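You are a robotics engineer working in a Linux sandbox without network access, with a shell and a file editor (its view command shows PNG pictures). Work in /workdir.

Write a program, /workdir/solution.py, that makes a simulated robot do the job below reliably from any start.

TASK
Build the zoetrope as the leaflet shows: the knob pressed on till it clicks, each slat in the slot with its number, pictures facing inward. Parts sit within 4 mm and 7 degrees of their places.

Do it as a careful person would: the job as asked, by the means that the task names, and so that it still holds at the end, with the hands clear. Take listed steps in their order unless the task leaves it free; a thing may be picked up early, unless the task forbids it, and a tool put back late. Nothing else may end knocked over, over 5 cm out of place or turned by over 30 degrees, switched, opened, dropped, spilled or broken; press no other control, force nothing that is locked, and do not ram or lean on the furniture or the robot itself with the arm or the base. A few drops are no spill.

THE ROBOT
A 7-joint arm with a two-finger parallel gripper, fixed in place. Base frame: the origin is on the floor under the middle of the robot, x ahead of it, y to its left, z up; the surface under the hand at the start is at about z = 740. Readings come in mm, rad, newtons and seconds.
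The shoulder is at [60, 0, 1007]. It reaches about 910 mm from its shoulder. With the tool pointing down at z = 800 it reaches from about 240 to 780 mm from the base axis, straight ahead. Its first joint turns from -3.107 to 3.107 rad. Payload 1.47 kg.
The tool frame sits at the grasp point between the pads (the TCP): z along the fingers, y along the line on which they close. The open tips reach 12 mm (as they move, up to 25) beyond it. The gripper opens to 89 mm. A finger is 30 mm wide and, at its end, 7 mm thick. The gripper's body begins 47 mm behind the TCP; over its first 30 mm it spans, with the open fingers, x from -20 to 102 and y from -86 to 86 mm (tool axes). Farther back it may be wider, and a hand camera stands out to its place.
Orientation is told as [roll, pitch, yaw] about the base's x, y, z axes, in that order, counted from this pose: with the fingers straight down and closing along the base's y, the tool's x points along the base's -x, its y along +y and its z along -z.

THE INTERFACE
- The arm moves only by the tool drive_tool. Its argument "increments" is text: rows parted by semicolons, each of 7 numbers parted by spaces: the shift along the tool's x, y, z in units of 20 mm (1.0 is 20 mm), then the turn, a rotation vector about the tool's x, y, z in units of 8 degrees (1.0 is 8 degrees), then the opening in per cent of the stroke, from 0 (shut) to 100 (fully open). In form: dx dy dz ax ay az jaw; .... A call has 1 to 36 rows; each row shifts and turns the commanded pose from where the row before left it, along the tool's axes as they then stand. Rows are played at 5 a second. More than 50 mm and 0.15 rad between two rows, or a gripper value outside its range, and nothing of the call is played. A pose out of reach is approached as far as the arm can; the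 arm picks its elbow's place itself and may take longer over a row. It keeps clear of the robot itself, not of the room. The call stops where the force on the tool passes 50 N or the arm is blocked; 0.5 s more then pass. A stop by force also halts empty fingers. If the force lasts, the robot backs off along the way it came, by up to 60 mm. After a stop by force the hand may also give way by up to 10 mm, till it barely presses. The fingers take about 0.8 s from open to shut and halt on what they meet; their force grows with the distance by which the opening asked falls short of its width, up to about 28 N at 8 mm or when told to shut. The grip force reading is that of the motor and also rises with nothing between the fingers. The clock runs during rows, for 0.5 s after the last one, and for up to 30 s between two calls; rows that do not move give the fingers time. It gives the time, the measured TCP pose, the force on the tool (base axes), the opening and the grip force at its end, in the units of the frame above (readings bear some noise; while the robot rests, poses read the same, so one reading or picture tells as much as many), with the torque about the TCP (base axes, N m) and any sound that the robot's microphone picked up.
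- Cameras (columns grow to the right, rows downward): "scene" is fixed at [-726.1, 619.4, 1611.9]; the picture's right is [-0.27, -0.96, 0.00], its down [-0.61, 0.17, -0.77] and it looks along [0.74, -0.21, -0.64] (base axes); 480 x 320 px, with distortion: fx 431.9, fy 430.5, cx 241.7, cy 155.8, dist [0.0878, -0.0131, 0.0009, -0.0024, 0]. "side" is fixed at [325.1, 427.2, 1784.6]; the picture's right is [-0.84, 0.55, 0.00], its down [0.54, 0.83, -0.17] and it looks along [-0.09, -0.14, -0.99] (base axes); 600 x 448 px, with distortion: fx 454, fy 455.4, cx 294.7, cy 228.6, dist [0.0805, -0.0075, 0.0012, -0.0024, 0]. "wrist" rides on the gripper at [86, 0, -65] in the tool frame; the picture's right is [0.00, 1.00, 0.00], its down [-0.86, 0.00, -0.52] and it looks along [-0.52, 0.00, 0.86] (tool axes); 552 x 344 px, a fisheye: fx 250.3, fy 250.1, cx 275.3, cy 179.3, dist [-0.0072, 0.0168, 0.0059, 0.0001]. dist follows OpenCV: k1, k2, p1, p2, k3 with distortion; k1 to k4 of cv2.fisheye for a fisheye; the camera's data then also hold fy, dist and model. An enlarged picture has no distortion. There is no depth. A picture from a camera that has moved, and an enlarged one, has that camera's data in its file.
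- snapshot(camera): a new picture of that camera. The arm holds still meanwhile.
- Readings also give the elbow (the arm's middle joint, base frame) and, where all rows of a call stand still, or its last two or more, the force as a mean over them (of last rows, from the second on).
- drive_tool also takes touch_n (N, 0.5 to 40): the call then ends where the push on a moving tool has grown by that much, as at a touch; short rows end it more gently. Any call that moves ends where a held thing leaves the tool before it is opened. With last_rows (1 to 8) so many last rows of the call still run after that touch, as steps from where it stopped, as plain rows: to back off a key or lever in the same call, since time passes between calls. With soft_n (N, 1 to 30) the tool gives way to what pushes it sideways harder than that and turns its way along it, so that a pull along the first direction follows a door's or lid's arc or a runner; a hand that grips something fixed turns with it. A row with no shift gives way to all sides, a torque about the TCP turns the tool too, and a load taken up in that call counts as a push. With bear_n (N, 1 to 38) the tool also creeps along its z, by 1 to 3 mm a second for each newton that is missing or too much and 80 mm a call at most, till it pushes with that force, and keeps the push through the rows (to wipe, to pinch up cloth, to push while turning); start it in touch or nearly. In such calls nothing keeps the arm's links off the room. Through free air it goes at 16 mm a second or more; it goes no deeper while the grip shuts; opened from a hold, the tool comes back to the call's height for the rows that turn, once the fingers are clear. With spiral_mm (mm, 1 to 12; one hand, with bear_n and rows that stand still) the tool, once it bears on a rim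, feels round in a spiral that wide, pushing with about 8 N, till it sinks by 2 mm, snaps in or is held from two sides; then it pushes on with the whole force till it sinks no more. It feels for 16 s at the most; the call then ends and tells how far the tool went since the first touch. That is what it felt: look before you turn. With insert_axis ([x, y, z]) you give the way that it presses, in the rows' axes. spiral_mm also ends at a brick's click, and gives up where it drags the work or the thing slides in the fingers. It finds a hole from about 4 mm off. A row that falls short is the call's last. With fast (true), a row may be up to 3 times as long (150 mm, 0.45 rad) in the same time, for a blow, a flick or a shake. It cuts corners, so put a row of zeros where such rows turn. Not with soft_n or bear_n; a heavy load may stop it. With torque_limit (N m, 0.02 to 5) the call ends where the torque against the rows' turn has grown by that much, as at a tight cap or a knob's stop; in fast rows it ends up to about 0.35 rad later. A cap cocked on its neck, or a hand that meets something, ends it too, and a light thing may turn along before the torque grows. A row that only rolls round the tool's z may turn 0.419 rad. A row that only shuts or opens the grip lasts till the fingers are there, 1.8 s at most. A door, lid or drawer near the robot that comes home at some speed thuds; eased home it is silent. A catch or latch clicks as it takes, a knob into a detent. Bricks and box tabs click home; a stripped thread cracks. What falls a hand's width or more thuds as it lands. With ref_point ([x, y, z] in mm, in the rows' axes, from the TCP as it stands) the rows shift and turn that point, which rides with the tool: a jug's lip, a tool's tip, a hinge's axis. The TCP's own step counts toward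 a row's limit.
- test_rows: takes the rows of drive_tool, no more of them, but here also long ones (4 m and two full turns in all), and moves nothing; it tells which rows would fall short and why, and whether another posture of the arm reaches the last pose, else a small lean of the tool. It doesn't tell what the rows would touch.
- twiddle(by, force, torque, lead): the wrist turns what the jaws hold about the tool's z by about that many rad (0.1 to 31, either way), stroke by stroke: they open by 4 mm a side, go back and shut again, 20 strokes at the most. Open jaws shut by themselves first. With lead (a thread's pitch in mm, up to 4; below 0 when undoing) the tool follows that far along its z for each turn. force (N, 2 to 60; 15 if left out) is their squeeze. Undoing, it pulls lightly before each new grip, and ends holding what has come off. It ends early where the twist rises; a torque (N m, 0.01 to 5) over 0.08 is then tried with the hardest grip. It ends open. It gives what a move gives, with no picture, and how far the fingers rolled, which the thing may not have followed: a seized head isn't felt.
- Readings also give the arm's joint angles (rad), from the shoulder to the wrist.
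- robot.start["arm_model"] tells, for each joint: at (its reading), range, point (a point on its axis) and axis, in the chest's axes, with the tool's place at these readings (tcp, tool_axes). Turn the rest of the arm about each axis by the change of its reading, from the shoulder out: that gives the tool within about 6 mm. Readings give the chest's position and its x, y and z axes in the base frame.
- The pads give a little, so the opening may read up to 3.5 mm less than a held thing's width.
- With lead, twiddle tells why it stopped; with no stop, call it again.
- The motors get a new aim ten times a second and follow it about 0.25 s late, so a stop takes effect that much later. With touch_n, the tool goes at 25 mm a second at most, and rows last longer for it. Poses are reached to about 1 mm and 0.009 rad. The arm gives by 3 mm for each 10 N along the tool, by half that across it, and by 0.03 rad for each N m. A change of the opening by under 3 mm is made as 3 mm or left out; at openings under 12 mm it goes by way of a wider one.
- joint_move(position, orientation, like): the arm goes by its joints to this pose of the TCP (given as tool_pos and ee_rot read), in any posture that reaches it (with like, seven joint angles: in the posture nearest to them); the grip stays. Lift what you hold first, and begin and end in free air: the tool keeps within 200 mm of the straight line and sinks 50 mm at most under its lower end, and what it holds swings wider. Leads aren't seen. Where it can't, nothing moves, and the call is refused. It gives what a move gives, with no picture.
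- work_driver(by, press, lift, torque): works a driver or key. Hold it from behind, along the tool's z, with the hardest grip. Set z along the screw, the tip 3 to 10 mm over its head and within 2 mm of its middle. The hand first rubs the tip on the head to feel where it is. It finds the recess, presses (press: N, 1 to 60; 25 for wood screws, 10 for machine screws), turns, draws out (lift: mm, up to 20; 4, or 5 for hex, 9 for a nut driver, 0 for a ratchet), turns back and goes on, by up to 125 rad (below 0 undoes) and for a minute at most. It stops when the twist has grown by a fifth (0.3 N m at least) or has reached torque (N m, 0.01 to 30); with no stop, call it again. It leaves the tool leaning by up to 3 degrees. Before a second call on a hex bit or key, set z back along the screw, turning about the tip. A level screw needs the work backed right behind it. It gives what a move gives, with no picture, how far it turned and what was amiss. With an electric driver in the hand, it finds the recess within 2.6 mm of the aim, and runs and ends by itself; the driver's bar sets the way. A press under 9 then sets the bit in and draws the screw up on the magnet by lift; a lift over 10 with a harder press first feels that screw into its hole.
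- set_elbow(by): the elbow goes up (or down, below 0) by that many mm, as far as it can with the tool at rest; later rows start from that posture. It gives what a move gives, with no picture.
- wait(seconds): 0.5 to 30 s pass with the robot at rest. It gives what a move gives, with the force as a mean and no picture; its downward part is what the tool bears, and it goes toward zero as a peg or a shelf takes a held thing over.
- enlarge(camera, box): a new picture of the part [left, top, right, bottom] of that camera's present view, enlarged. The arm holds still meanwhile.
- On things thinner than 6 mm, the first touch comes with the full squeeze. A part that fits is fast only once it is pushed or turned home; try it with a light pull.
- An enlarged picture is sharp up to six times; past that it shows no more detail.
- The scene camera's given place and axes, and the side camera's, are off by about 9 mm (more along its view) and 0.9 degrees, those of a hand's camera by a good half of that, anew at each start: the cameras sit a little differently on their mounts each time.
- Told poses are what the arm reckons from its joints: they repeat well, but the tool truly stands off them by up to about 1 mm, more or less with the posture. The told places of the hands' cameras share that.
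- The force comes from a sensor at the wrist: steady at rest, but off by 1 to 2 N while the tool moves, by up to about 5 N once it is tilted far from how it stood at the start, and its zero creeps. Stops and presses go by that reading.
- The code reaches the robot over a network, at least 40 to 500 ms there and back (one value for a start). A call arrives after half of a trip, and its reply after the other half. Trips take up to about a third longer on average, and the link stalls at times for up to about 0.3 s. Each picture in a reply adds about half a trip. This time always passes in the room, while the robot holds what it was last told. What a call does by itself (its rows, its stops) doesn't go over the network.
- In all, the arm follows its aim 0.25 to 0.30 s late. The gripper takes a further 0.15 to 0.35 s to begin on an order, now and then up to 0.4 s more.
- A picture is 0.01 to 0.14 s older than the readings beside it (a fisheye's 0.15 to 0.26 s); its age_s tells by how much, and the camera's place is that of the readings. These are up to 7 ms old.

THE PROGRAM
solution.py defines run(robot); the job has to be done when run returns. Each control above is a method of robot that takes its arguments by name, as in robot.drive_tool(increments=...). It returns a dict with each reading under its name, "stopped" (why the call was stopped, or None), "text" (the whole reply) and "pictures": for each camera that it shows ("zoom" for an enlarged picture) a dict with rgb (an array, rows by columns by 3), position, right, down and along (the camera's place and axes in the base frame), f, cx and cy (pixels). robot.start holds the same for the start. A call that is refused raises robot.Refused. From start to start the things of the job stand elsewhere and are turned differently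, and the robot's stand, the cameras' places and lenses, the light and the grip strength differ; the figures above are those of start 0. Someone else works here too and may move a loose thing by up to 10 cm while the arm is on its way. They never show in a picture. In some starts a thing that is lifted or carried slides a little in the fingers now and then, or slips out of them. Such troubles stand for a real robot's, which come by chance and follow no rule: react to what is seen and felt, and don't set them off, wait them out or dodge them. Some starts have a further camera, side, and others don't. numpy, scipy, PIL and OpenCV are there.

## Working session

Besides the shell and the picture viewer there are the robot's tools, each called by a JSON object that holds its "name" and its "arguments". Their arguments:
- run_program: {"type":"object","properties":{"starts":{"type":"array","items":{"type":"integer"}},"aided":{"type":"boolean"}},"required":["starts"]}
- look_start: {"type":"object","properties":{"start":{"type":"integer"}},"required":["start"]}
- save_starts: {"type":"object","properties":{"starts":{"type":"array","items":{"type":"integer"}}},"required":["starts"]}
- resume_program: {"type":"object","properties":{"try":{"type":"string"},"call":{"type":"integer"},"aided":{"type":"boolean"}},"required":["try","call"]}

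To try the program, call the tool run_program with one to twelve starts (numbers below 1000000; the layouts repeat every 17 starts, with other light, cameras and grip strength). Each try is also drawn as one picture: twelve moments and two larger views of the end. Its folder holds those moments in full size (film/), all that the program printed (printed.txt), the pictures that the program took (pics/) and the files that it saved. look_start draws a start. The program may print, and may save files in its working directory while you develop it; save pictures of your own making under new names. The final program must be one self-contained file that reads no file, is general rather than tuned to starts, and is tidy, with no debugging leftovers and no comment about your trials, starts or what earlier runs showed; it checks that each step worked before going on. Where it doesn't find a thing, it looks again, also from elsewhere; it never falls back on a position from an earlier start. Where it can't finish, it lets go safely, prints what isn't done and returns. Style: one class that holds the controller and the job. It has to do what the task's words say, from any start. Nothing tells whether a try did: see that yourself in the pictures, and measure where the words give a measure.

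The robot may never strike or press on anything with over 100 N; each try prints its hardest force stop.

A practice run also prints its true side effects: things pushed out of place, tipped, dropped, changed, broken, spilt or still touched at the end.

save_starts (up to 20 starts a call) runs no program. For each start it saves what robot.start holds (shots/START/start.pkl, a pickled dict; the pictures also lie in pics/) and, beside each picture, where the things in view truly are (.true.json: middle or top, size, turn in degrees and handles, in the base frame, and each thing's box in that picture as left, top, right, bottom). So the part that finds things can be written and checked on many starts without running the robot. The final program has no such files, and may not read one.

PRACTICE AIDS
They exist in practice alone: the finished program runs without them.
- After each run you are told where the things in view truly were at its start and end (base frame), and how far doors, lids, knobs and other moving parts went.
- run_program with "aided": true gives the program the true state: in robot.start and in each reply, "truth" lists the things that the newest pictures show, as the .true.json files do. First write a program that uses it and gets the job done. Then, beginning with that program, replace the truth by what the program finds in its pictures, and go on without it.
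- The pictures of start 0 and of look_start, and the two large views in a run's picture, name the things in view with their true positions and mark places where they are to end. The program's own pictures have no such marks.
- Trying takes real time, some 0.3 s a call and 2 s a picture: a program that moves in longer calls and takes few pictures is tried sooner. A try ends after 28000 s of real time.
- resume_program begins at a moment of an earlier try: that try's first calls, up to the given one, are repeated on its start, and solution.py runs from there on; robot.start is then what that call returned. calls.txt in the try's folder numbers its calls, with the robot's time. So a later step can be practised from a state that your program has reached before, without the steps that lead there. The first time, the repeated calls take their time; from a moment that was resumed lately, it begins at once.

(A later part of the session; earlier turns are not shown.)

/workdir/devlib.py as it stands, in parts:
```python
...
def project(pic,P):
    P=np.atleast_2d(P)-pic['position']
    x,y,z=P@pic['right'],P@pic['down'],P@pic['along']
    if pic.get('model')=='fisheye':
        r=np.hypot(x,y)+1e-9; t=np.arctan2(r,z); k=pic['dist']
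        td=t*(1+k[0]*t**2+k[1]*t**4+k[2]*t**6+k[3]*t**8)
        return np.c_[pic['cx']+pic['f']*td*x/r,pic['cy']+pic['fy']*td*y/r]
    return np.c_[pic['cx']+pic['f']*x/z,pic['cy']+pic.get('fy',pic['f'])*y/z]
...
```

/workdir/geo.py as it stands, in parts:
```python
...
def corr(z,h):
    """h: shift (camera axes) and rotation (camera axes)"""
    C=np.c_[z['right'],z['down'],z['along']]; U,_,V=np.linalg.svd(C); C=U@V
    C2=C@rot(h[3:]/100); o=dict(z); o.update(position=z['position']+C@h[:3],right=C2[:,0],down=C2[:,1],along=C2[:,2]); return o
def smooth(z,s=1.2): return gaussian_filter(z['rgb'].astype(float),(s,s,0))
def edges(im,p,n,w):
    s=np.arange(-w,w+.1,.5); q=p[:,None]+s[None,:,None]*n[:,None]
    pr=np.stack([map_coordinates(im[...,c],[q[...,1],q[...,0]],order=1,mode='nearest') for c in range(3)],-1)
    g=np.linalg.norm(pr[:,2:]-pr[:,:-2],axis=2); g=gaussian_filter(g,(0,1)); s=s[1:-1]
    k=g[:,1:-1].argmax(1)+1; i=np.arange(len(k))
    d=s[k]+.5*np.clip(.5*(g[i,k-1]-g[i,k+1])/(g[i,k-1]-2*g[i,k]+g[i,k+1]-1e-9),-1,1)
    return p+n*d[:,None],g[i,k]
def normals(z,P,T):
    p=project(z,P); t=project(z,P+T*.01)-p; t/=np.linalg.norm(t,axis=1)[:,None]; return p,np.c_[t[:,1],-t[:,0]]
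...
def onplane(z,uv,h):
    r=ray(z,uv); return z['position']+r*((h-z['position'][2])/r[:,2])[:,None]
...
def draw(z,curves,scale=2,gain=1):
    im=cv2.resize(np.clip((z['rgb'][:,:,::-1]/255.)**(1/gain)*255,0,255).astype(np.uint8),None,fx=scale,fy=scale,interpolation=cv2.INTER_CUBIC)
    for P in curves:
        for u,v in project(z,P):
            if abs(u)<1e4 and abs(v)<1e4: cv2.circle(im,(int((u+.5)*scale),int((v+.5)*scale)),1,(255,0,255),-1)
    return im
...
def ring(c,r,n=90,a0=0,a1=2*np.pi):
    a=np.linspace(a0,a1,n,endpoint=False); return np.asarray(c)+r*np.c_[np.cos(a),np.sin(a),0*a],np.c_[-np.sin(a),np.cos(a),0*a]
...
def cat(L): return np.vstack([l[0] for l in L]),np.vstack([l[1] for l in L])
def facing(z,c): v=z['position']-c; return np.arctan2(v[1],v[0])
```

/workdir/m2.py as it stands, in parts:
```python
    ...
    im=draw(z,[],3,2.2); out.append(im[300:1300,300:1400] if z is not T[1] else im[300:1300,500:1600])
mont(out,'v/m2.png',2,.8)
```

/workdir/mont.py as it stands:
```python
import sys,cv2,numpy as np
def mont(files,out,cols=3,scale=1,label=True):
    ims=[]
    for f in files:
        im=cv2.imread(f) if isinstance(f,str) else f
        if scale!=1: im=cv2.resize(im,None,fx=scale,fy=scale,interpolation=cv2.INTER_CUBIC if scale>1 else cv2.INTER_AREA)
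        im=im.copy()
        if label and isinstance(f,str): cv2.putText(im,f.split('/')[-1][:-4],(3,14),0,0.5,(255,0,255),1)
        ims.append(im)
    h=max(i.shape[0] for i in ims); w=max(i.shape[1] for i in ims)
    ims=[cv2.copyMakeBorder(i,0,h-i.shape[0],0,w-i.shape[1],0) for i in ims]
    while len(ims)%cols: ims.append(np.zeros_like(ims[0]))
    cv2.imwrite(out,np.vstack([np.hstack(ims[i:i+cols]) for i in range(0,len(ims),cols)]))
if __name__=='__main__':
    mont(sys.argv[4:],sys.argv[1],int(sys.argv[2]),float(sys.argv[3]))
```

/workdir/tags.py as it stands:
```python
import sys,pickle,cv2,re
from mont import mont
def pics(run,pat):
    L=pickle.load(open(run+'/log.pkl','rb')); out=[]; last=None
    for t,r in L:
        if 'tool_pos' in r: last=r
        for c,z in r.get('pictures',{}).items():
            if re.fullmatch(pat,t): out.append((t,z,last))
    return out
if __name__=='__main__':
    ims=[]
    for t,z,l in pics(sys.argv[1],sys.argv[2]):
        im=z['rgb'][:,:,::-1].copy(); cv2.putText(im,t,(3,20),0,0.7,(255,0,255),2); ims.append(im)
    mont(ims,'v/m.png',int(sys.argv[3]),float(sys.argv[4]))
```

{"name": "run_program", "arguments": {"starts": [0,1,4,5,10,16]}}

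```text
start 0: the program ran to its end; ended at 46 s after 28 calls; force stops 0; side effects: none; picture: runs/007_start0/film.png
truly, at the start (base frame, mm): thrust collar middle [76.0, 506.0, 754.0], turned 0.0 degrees; ball bearing middle [208.0, 403.0, 753.0], turned -73.0 degrees; hub weight middle [-71.0, 535.0, 754.0], turned -45.0 degrees; spacer sleeve middle [33.0, 410.0, 748.0], turned 94.0 degrees; slotted turntable middle [141.0, 629.0, 763.0], turned -45.0 degrees; picture slat one middle [424.0, 269.0, 789.0], turned -45.0 degrees; picture slat two middle [547.0, 302.0, 789.0], turned -45.0 degrees; picture slat three middle [300.0, 237.0, 789.0], turned -45.0 degrees; picture slat four middle [514.0, 179.0, 789.0], turned -45.0 degrees; picture slat five middle [391.0, 146.0, 789.0], turned -45.0 degrees; picture slat six middle [456.0, 392.0, 789.0], turned -45.0 degrees; picture slat seven middle [592.0, 257.0, 789.0], turned -45.0 degrees; picture slat eight middle [436.0, 101.0, 789.0], turned -45.0 degrees; picture slat nine middle [378.0, 315.0, 789.0], turned -45.0 degrees; picture slat ten middle [346.0, 192.0, 789.0], turned -45.0 degrees; picture slat eleven middle [501.0, 347.0, 789.0], turned -45.0 degrees
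truly, at the end (base frame, mm): thrust collar middle [76.0, 506.0, 754.0], turned 0.0 degrees; ball bearing middle [208.0, 403.0, 753.0], turned -73.0 degrees; hub weight middle [-71.0, 535.0, 754.0], turned -45.0 degrees; spacer sleeve middle [33.0, 410.0, 748.0], turned 94.0 degrees; slotted turntable middle [141.0, 629.0, 763.0], turned -45.0 degrees; picture slat one middle [424.0, 269.0, 789.0], turned -45.0 degrees; picture slat two middle [547.0, 302.0, 789.0], turned -45.0 degrees; picture slat three middle [300.0, 237.0, 789.0], turned -45.0 degrees; picture slat four middle [514.0, 179.0, 789.0], turned -45.0 degrees; picture slat five middle [391.0, 146.0, 789.0], turned -45.0 degrees; picture slat six middle [456.0, 392.0, 789.0], turned -45.0 degrees; picture slat seven middle [592.0, 257.0, 789.0], turned -45.0 degrees; picture slat eight middle [436.0, 101.0, 789.0], turned -45.0 degrees; picture slat nine middle [378.0, 315.0, 789.0], turned -45.0 degrees; picture slat ten middle [346.0, 192.0, 789.0], turned -45.0 degrees; picture slat eleven middle [501.0, 347.0, 789.0], turned -45.0 degrees

start 1: the program ran to its end; ended at 59 s after 28 calls; force stops 0; side effects: none; picture: runs/007_start1/film.png
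truly, at the start (base frame, mm): thrust collar middle [212.0, 601.0, 754.0], turned 143.0 degrees; ball bearing middle [322.0, 600.0, 753.0], turned -164.0 degrees; hub weight middle [29.0, 542.0, 754.0], turned -21.0 degrees; spacer sleeve middle [76.0, 439.0, 748.0], turned 162.0 degrees; slotted turntable middle [113.0, 709.0, 763.0], turned -145.0 degrees; picture slat one middle [458.0, 304.0, 789.0], turned -45.0 degrees; picture slat two middle [582.0, 337.0, 789.0], turned -45.0 degrees; picture slat three middle [335.0, 272.0, 789.0], turned -45.0 degrees; picture slat four middle [549.0, 214.0, 789.0], turned -45.0 degrees; picture slat five middle [426.0, 181.0, 789.0], turned -45.0 degrees; picture slat six middle [491.0, 427.0, 789.0], turned -45.0 degrees; picture slat seven middle [627.0, 292.0, 789.0], turned -45.0 degrees; picture slat eight middle [471.0, 136.0, 789.0], turned -45.0 degrees; picture slat nine middle [413.0, 350.0, 789.0], turned -45.0 degrees; picture slat ten middle [381.0, 227.0, 789.0], turned -45.0 degrees; picture slat eleven middle [536.0, 382.0, 789.0], turned -45.0 degrees
truly, at the end (base frame, mm): thrust collar middle [212.0, 601.0, 754.0], turned 143.0 degrees; ball bearing middle [322.0, 600.0, 753.0], turned -164.0 degrees; hub weight middle [29.0, 542.0, 754.0], turned -21.0 degrees; spacer sleeve middle [76.0, 439.0, 748.0], turned 162.0 degrees; slotted turntable middle [113.0, 709.0, 763.0], turned -145.0 degrees; picture slat one middle [458.0, 304.0, 789.0], turned -45.0 degrees; picture slat two middle [582.0, 337.0, 789.0], turned -45.0 degrees; picture slat three middle [335.0, 272.0, 789.0], turned -45.0 degrees; picture slat four middle [549.0, 214.0, 789.0], turned -45.0 degrees; picture slat five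 middle [426.0, 181.0, 789.0], turned -45.0 degrees; picture slat six middle [491.0, 427.0, 789.0], turned -45.0 degrees; picture slat seven middle [627.0, 292.0, 789.0], turned -45.0 degrees; picture slat eight middle [471.0, 136.0, 789.0], turned -45.0 degrees; picture slat nine middle [413.0, 350.0, 789.0], turned -45.0 degrees; picture slat ten middle [381.0, 227.0, 789.0], turned -45.0 degrees; picture slat eleven middle [536.0, 382.0, 789.0], turned -45.0 degrees

start 4: the program ran to its end; ended at 52 s after 28 calls; force stops 0; side effects: none; picture: runs/007_start4/film.png
truly, at the start (base frame, mm): thrust collar middle [103.0, 355.0, 751.0], turned 126.0 degrees; ball bearing middle [62.0, 391.0, 749.0], turned -55.0 degrees; hub weight middle [-59.0, 622.0, 754.0], turned 21.0 degrees; spacer sleeve middle [182.0, 448.0, 756.0], turned -154.0 degrees; slotted turntable middle [106.0, 665.0, 763.0], turned -45.0 degrees; picture slat one middle [388.0, 305.0, 789.0], turned -45.0 degrees; picture slat two middle [511.0, 337.0, 789.0], turned -45.0 degrees; picture slat three middle [265.0, 272.0, 789.0], turned -45.0 degrees; picture slat four middle [479.0, 214.0, 789.0], turned -45.0 degrees; picture slat five middle [356.0, 182.0, 789.0], turned -45.0 degrees; picture slat six middle [421.0, 428.0, 789.0], turned -45.0 degrees; picture slat seven middle [556.0, 292.0, 789.0], turned -45.0 degrees; picture slat eight middle [401.0, 136.0, 789.0], turned -45.0 degrees; picture slat nine middle [343.0, 350.0, 789.0], turned -45.0 degrees; picture slat ten middle [310.0, 227.0, 789.0], turned -45.0 degrees; picture slat eleven middle [466.0, 382.0, 789.0], turned -45.0 degrees
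truly, at the end (base frame, mm): thrust collar middle [103.0, 355.0, 751.0], turned 126.0 degrees; ball bearing middle [62.0, 391.0, 749.0], turned -55.0 degrees; hub weight middle [-59.0, 622.0, 754.0], turned 21.0 degrees; spacer sleeve middle [182.0, 448.0, 756.0], turned -154.0 degrees; slotted turntable middle [106.0, 665.0, 763.0], turned -45.0 degrees; picture slat one middle [388.0, 305.0, 789.0], turned -45.0 degrees; picture slat two middle [511.0, 337.0, 789.0], turned -45.0 degrees; picture slat three middle [265.0, 272.0, 789.0], turned -45.0 degrees; picture slat four middle [479.0, 214.0, 789.0], turned -45.0 degrees; picture slat five middle [356.0, 182.0, 789.0], turned -45.0 degrees; picture slat six middle [421.0, 428.0, 789.0], turned -45.0 degrees; picture slat seven middle [556.0, 292.0, 789.0], turned -45.0 degrees; picture slat eight middle [401.0, 136.0, 789.0], turned -45.0 degrees; picture slat nine middle [343.0, 350.0, 789.0], turned -45.0 degrees; picture slat ten middle [310.0, 227.0, 789.0], turned -45.0 degrees; picture slat eleven middle [466.0, 382.0, 789.0], turned -45.0 degrees

start 5: the program ran to its end; ended at 43 s after 28 calls; force stops 0; side effects: none; picture: runs/007_start5/film.png
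truly, at the start (base frame, mm): thrust collar middle [216.0, 470.0, 754.0], turned 66.0 degrees; ball bearing middle [475.0, 629.0, 753.0], turned 10.0 degrees; hub weight middle [37.0, 648.0, 754.0], turned 64.0 degrees; spacer sleeve middle [321.0, 585.0, 756.0], turned 64.0 degrees; slotted turntable middle [243.0, 713.0, 763.0], turned 128.0 degrees; picture slat one middle [529.0, 375.0, 789.0], turned -45.0 degrees; picture slat two middle [652.0, 408.0, 789.0], turned -45.0 degrees; picture slat three middle [406.0, 342.0, 789.0], turned -45.0 degrees; picture slat four middle [620.0, 285.0, 789.0], turned -45.0 degrees; picture slat five middle [497.0, 252.0, 789.0], turned -45.0 degrees; picture slat six middle [562.0, 498.0, 789.0], turned -45.0 degrees; picture slat seven middle [697.0, 362.0, 789.0], turned -45.0 degrees; picture slat eight middle [542.0, 207.0, 789.0], turned -45.0 degrees; picture slat nine middle [484.0, 420.0, 789.0], turned -45.0 degrees; picture slat ten middle [451.0, 297.0, 789.0], turned -45.0 degrees; picture slat eleven middle [607.0, 453.0, 789.0], turned -45.0 degrees
truly, at the end (base frame, mm): thrust collar middle [216.0, 470.0, 754.0], turned 66.0 degrees; ball bearing middle [475.0, 629.0, 753.0], turned 10.0 degrees; hub weight middle [37.0, 648.0, 754.0], turned 64.0 degrees; spacer sleeve middle [321.0, 585.0, 756.0], turned 64.0 degrees; slotted turntable middle [243.0, 713.0, 763.0], turned 128.0 degrees; picture slat one middle [529.0, 375.0, 789.0], turned -45.0 degrees; picture slat two middle [652.0, 408.0, 789.0], turned -45.0 degrees; picture slat three middle [406.0, 342.0, 789.0], turned -45.0 degrees; picture slat four middle [620.0, 285.0, 789.0], turned -45.0 degrees; picture slat five middle [497.0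, 252.0, 789.0], turned -45.0 degrees; picture slat six middle [562.0, 498.0, 789.0], turned -45.0 degrees; picture slat seven middle [697.0, 362.0, 789.0], turned -45.0 degrees; picture slat eight middle [542.0, 207.0, 789.0], turned -45.0 degrees; picture slat nine middle [484.0, 420.0, 789.0], turned -45.0 degrees; picture slat ten middle [451.0, 297.0, 789.0], turned -45.0 degrees; picture slat eleven middle [607.0, 453.0, 789.0], turned -45.0 degrees

start 10: the program ran to its end; ended at 56 s after 28 calls; force stops 0; side effects: none; picture: runs/007_start10/film.png
truly, at the start (base frame, mm): thrust collar middle [215.0, 375.0, 750.0], turned -48.0 degrees; ball bearing middle [393.0, 560.0, 753.0], turned -147.0 degrees; hub weight middle [77.0, 568.0, 754.0], turned -48.0 degrees; spacer sleeve middle [293.0, 493.0, 756.0], turned -88.0 degrees; slotted turntable middle [229.0, 668.0, 763.0], turned -18.0 degrees; picture slat one middle [565.0, 269.0, 789.0], turned -45.0 degrees; picture slat two middle [688.0, 301.0, 789.0], turned -45.0 degrees; picture slat three middle [441.0, 236.0, 789.0], turned -45.0 degrees; picture slat four middle [655.0, 178.0, 789.0], turned -45.0 degrees; picture slat five middle [532.0, 146.0, 789.0], turned -45.0 degrees; picture slat six middle [597.0, 392.0, 789.0], turned -45.0 degrees; picture slat seven middle [733.0, 256.0, 789.0], turned -45.0 degrees; picture slat eight middle [577.0, 101.0, 789.0], turned -45.0 degrees; picture slat nine middle [519.0, 314.0, 789.0], turned -45.0 degrees; picture slat ten middle [487.0, 191.0, 789.0], turned -45.0 degrees; picture slat eleven middle [642.0, 347.0, 789.0], turned -45.0 degrees
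truly, at the end (base frame, mm): thrust collar middle [215.0, 375.0, 750.0], turned -48.0 degrees; ball bearing middle [393.0, 560.0, 753.0], turned -147.0 degrees; hub weight middle [77.0, 568.0, 754.0], turned -48.0 degrees; spacer sleeve middle [293.0, 493.0, 756.0], turned -88.0 degrees; slotted turntable middle [229.0, 668.0, 763.0], turned -18.0 degrees; picture slat one middle [565.0, 269.0, 789.0], turned -45.0 degrees; picture slat two middle [688.0, 301.0, 789.0], turned -45.0 degrees; picture slat three middle [441.0, 236.0, 789.0], turned -45.0 degrees; picture slat four middle [655.0, 178.0, 789.0], turned -45.0 degrees; picture slat five middle [532.0, 146.0, 789.0], turned -45.0 degrees; picture slat six middle [597.0, 392.0, 789.0], turned -45.0 degrees; picture slat seven middle [733.0, 256.0, 789.0], turned -45.0 degrees; picture slat eight middle [577.0, 101.0, 789.0], turned -45.0 degrees; picture slat nine middle [519.0, 314.0, 789.0], turned -45.0 degrees; picture slat ten middle [487.0, 191.0, 789.0], turned -45.0 degrees; picture slat eleven middle [642.0, 347.0, 789.0], turned -45.0 degrees

start 16: the program ran to its end; ended at 46 s after 28 calls; force stops 0; side effects: none; picture: runs/007_start16/film.png
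truly, at the start (base frame, mm): thrust collar middle [44.0, 414.0, 751.0], turned 107.0 degrees; ball bearing middle [8.0, 446.0, 750.0], turned 73.0 degrees; hub weight middle [-66.0, 614.0, 754.0], turned -128.0 degrees; spacer sleeve middle [163.0, 428.0, 756.0], turned -78.0 degrees; slotted turntable middle [106.0, 665.0, 763.0], turned -45.0 degrees; picture slat one middle [388.0, 305.0, 789.0], turned -45.0 degrees; picture slat two middle [511.0, 337.0, 789.0], turned -45.0 degrees; picture slat three middle [265.0, 272.0, 789.0], turned -45.0 degrees; picture slat four middle [479.0, 214.0, 789.0], turned -45.0 degrees; picture slat five middle [356.0, 182.0, 789.0], turned -45.0 degrees; picture slat six middle [421.0, 428.0, 789.0], turned -45.0 degrees; picture slat seven middle [556.0, 292.0, 789.0], turned -45.0 degrees; picture slat eight middle [401.0, 136.0, 789.0], turned -45.0 degrees; picture slat nine middle [343.0, 350.0, 789.0], turned -45.0 degrees; picture slat ten middle [310.0, 227.0, 789.0], turned -45.0 degrees; picture slat eleven middle [466.0, 382.0, 789.0], turned -45.0 degrees
truly, at the end (base frame, mm): thrust collar middle [44.0, 414.0, 751.0], turned 107.0 degrees; ball bearing middle [8.0, 446.0, 750.0], turned 73.0 degrees; hub weight middle [-66.0, 614.0, 754.0], turned -128.0 degrees; spacer sleeve middle [163.0, 428.0, 756.0], turned -78.0 degrees; slotted turntable middle [106.0, 665.0, 763.0], turned -45.0 degrees; picture slat one middle [388.0, 305.0, 789.0], turned -45.0 degrees; picture slat two middle [511.0, 337.0, 789.0], turned -45.0 degrees; picture slat three middle [265.0, 272.0, 789.0], turned -45.0 degrees; picture slat four middle [479.0, 214.0, 789.0], turned -45.0 degrees; picture slat five middle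 [356.0, 182.0, 789.0], turned -45.0 degrees; picture slat six middle [421.0, 428.0, 789.0], turned -45.0 degrees; picture slat seven middle [556.0, 292.0, 789.0], turned -45.0 degrees; picture slat eight middle [401.0, 136.0, 789.0], turned -45.0 degrees; picture slat nine middle [343.0, 350.0, 789.0], turned -45.0 degrees; picture slat ten middle [310.0, 227.0, 789.0], turned -45.0 degrees; picture slat eleven middle [466.0, 382.0, 789.0], turned -45.0 degrees
```

```bash
cd /workdir; ls runs; python3 - <<'E'
from tags import *
import glob
ims=[]
for r in sorted(glob.glob('runs/*'))[-6:]:
    for t,z,l in pics(r,'survey|fingB|slats'): ims.append(z['rgb'][:,:,::-1])
    ims.append(pics(r,'base')[0][1]['rgb'][:,:,::-1])
mont(ims,'v/m.png',6,.58)
E
```

```text
002_start1
003_start2
004_start2
005_start8
006_start8
007_start0
007_start1
007_start10
007_start16
007_start4
007_start5
```

View /workdir/v/m.png

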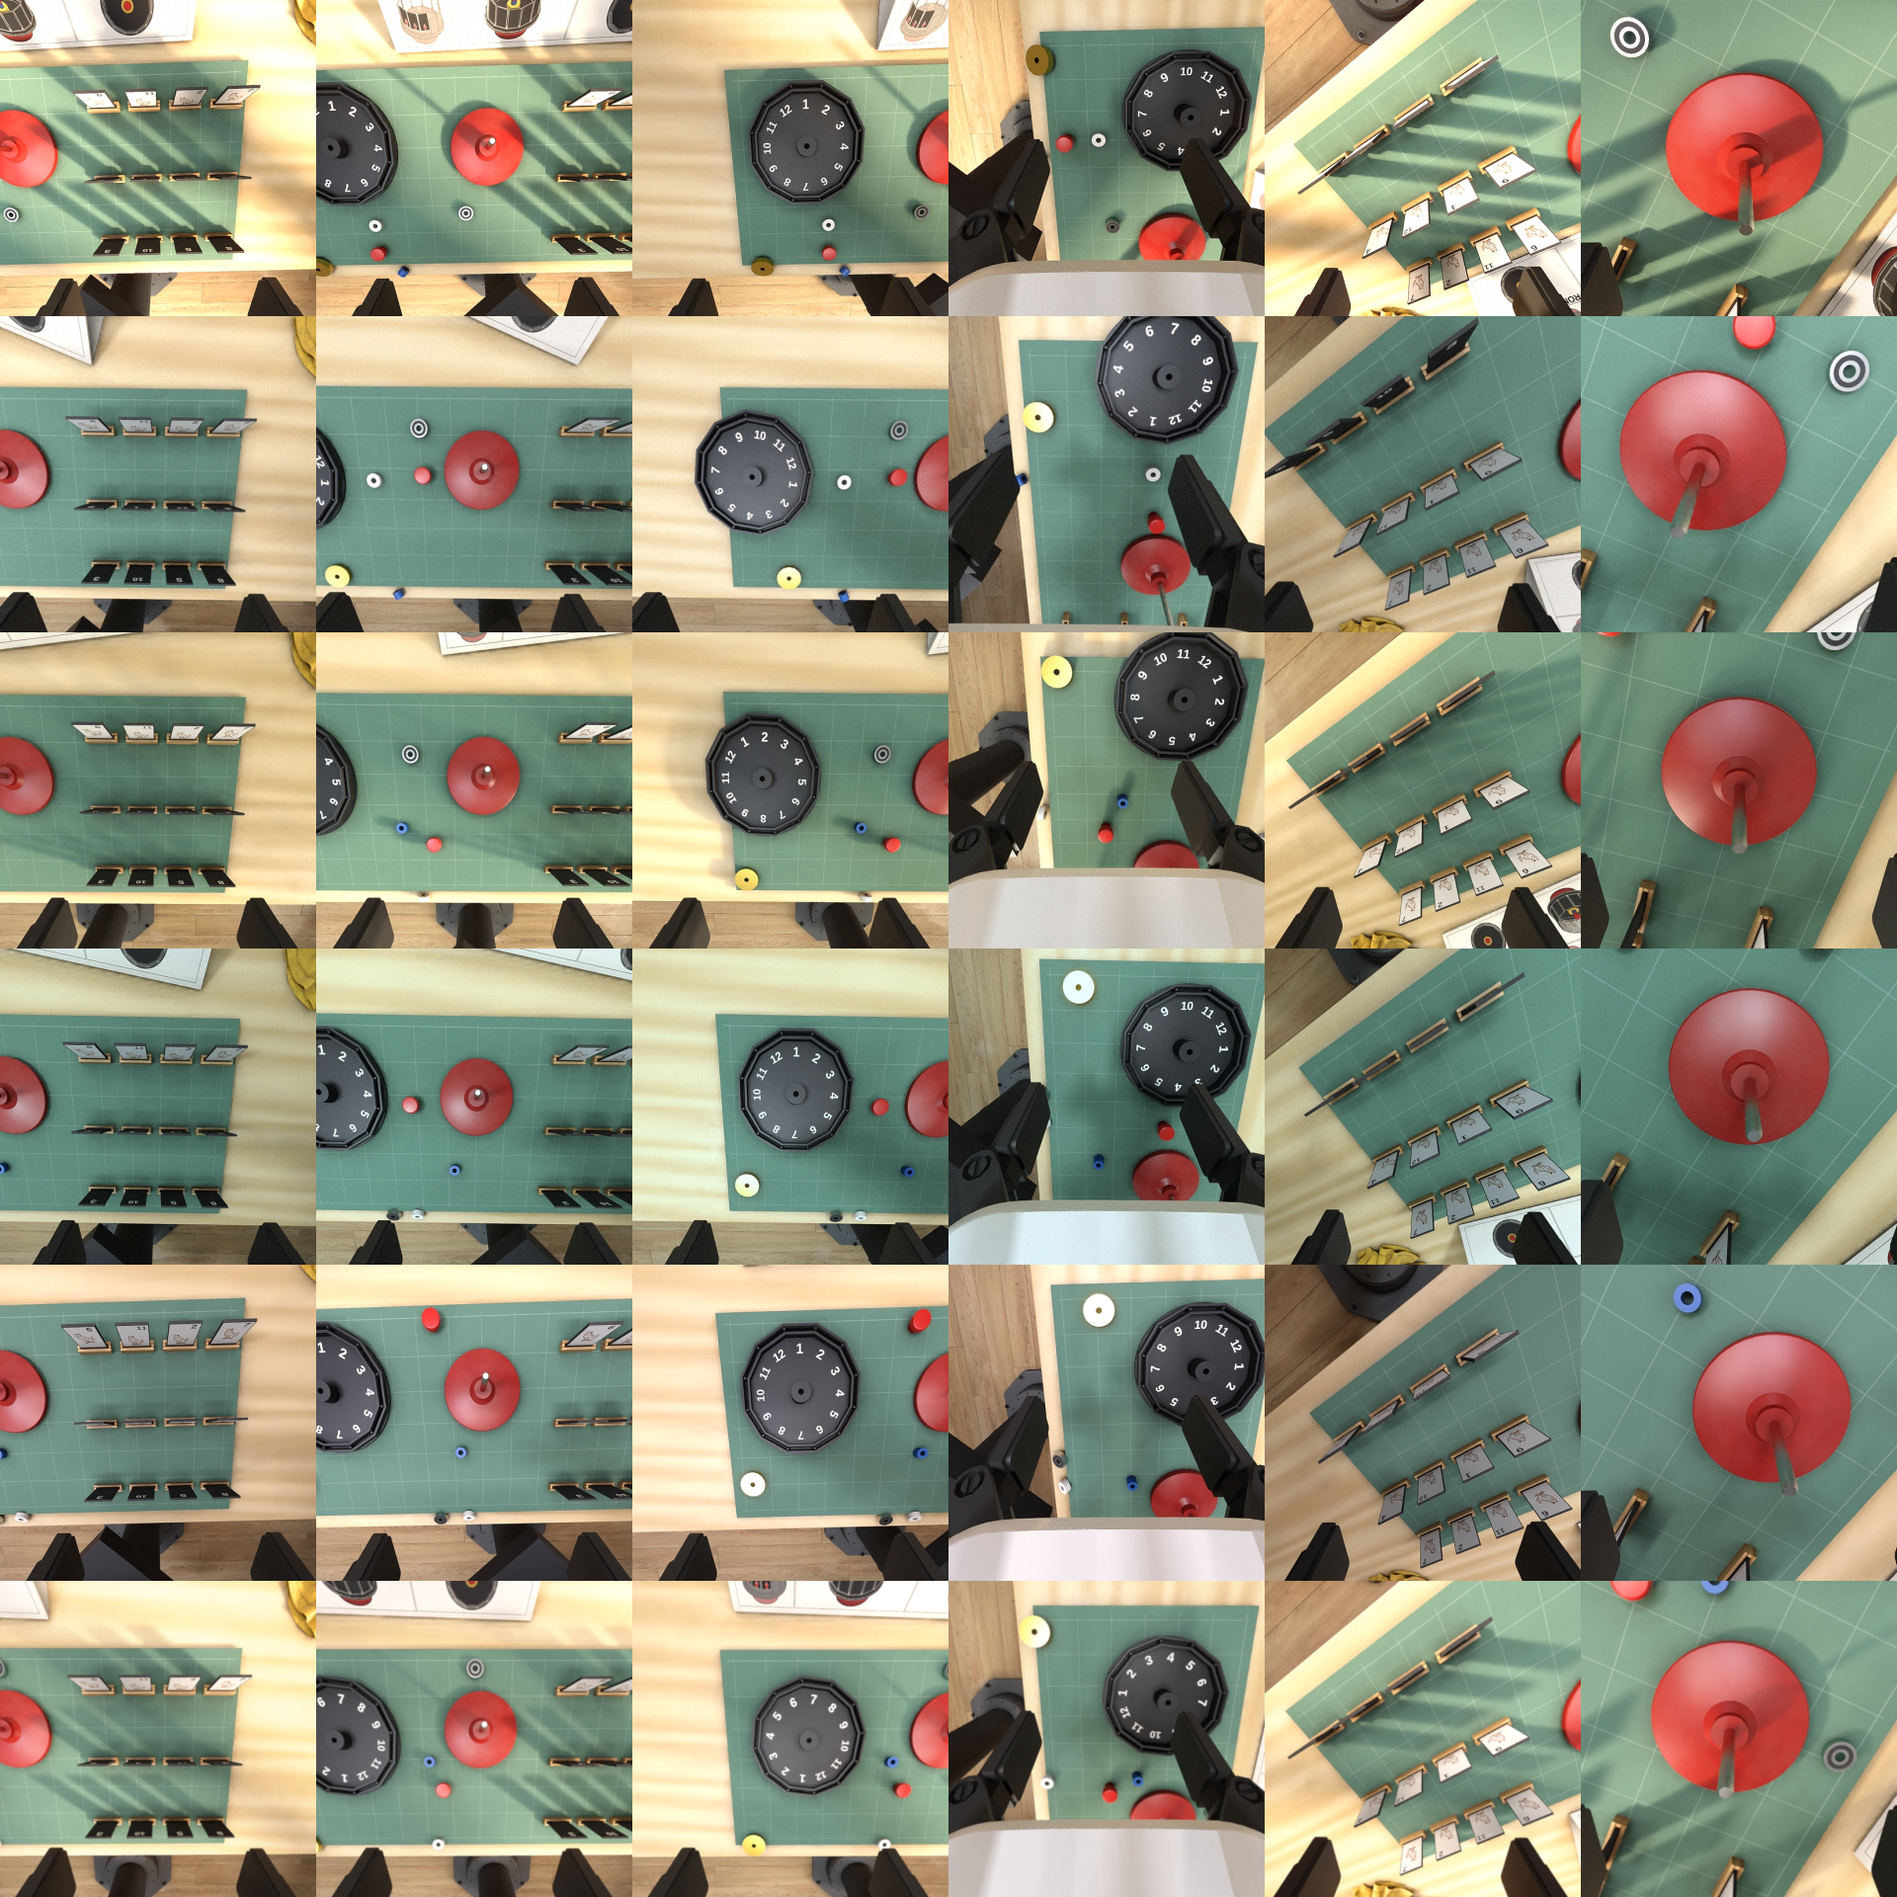

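```bash
cd /workdir
cat > cal2.py <<'E'
from geo import *
import glob,json
from mont import mont
def basemodel(x,z):
    c=x[:3]; f=facing(z,c)
    return cat([ring(c+[0,0,117],3,30),ring(c+[0,0,33.7],13,60),ring(c+[0,0,x[3]],x[4],70,f+1.8,f+2*np.pi-1.8)])
H={}; out=[]
for run in sorted(glob.glob('runs/007*')):
    V=[z for t,z,l in pics(run,'base')]
    # coarse: red silhouette
    cons=[]
    for z in V:
        f=z['rgb'].astype(float); m=(f[...,0]>1.15*f[...,1])&(f[...,0]>1.1*f[...,2])&(f[...,1]<1.2*f[...,2]+12)
        n,lab,st,_=cv2.connectedComponentsWithStats(cv2.morphologyEx(m.astype(np.uint8),cv2.MORPH_OPEN,np.ones((5,5)))); k=1+st[1:,4].argmax()
        v,u=np.nonzero(lab==k); h=cv2.convexHull(np.c_[u,v])[:,0].astype(float); cons.append(h[(h>2).all(1)&(h<549).all(1)])
    def res(x):
        return np.concatenate([np.linalg.norm(onplane(corr(z,x[2:]),h,756)[:,:2]-x[:2],axis=1)-60.5 for z,h in zip(V,cons)]+[x[5:]*1.,x[2:5]*.05])
    x=least_squares(res,np.r_[onplane(V[0],cons[0],756)[:,:2].mean(0),np.zeros(6)],loss='soft_l1').x
    x=np.r_[x[:2],749,10,59.5,x[2:]]
    ims=[smooth(z,1) for z in V]
    for w in [14,10,8,5,4,3,3]:
        E=[]
        for z,im in zip(V,ims):
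            zc=corr(z,x[5:]); P,T=basemodel(x,zc); p,n=normals(zc,P,T); e,g=edges(im,p,n,w); E.append((e,n,(p>3).all(1)&(p<548).all(1)))
        def res(x): return np.concatenate([((project(corr(z,x[5:]),basemodel(x,z)[0])-e)*n).sum(1)[ok] for z,(e,n,ok) in zip(V,E)])
        o=least_squares(res,x,loss='soft_l1' if w>5 else 'cauchy',f_scale=1); x=o.x
    print(run,x,np.median(abs(o.fun)).round(2)); H[run]=x[5:]
    out+= [draw(corr(z,x[5:]),[basemodel(x,z)[0]],1) for z in V[2:3]]
pickle.dump(H,open('H.pkl','wb'))
mont(out,'v/m.png',6,.5)
ims=[draw(z,[],1,1.6) for run in sorted(H)[:3] for t,z,l in pics(run,'fingL|fingR')]
mont(ims,'v/m2.png',4,.9)
E
python3 cal2.py
```

```text
runs/007_start0 [311.29 453.74 749.76   9.7   59.88  -4.11  -1.06  -1.11   0.36  -0.59   0.83] 0.27
runs/007_start1 [347.47 486.91 748.47   8.36  61.11   8.42   2.52  13.49   0.63  -0.54  -0.23] 0.29
runs/007_start10 [452.69 451.63 748.63   8.81  60.22  -0.06   3.84  -2.18  -0.28   0.1    0.07] 0.3
runs/007_start16 [277.02 488.92 748.68   8.85  60.4   -6.1    0.31  -0.11  -0.22   0.32  -0.86] 0.35
runs/007_start4 [275.85 487.6  749.56   9.22  60.46  -4.96   2.75   1.63  -0.99  -0.31   0.55] 0.22
runs/007_start5 [417.81 559.66 749.85   9.64  59.8   -0.74   4.03  -1.19   0.4    0.8   -0.61] 0.26
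```

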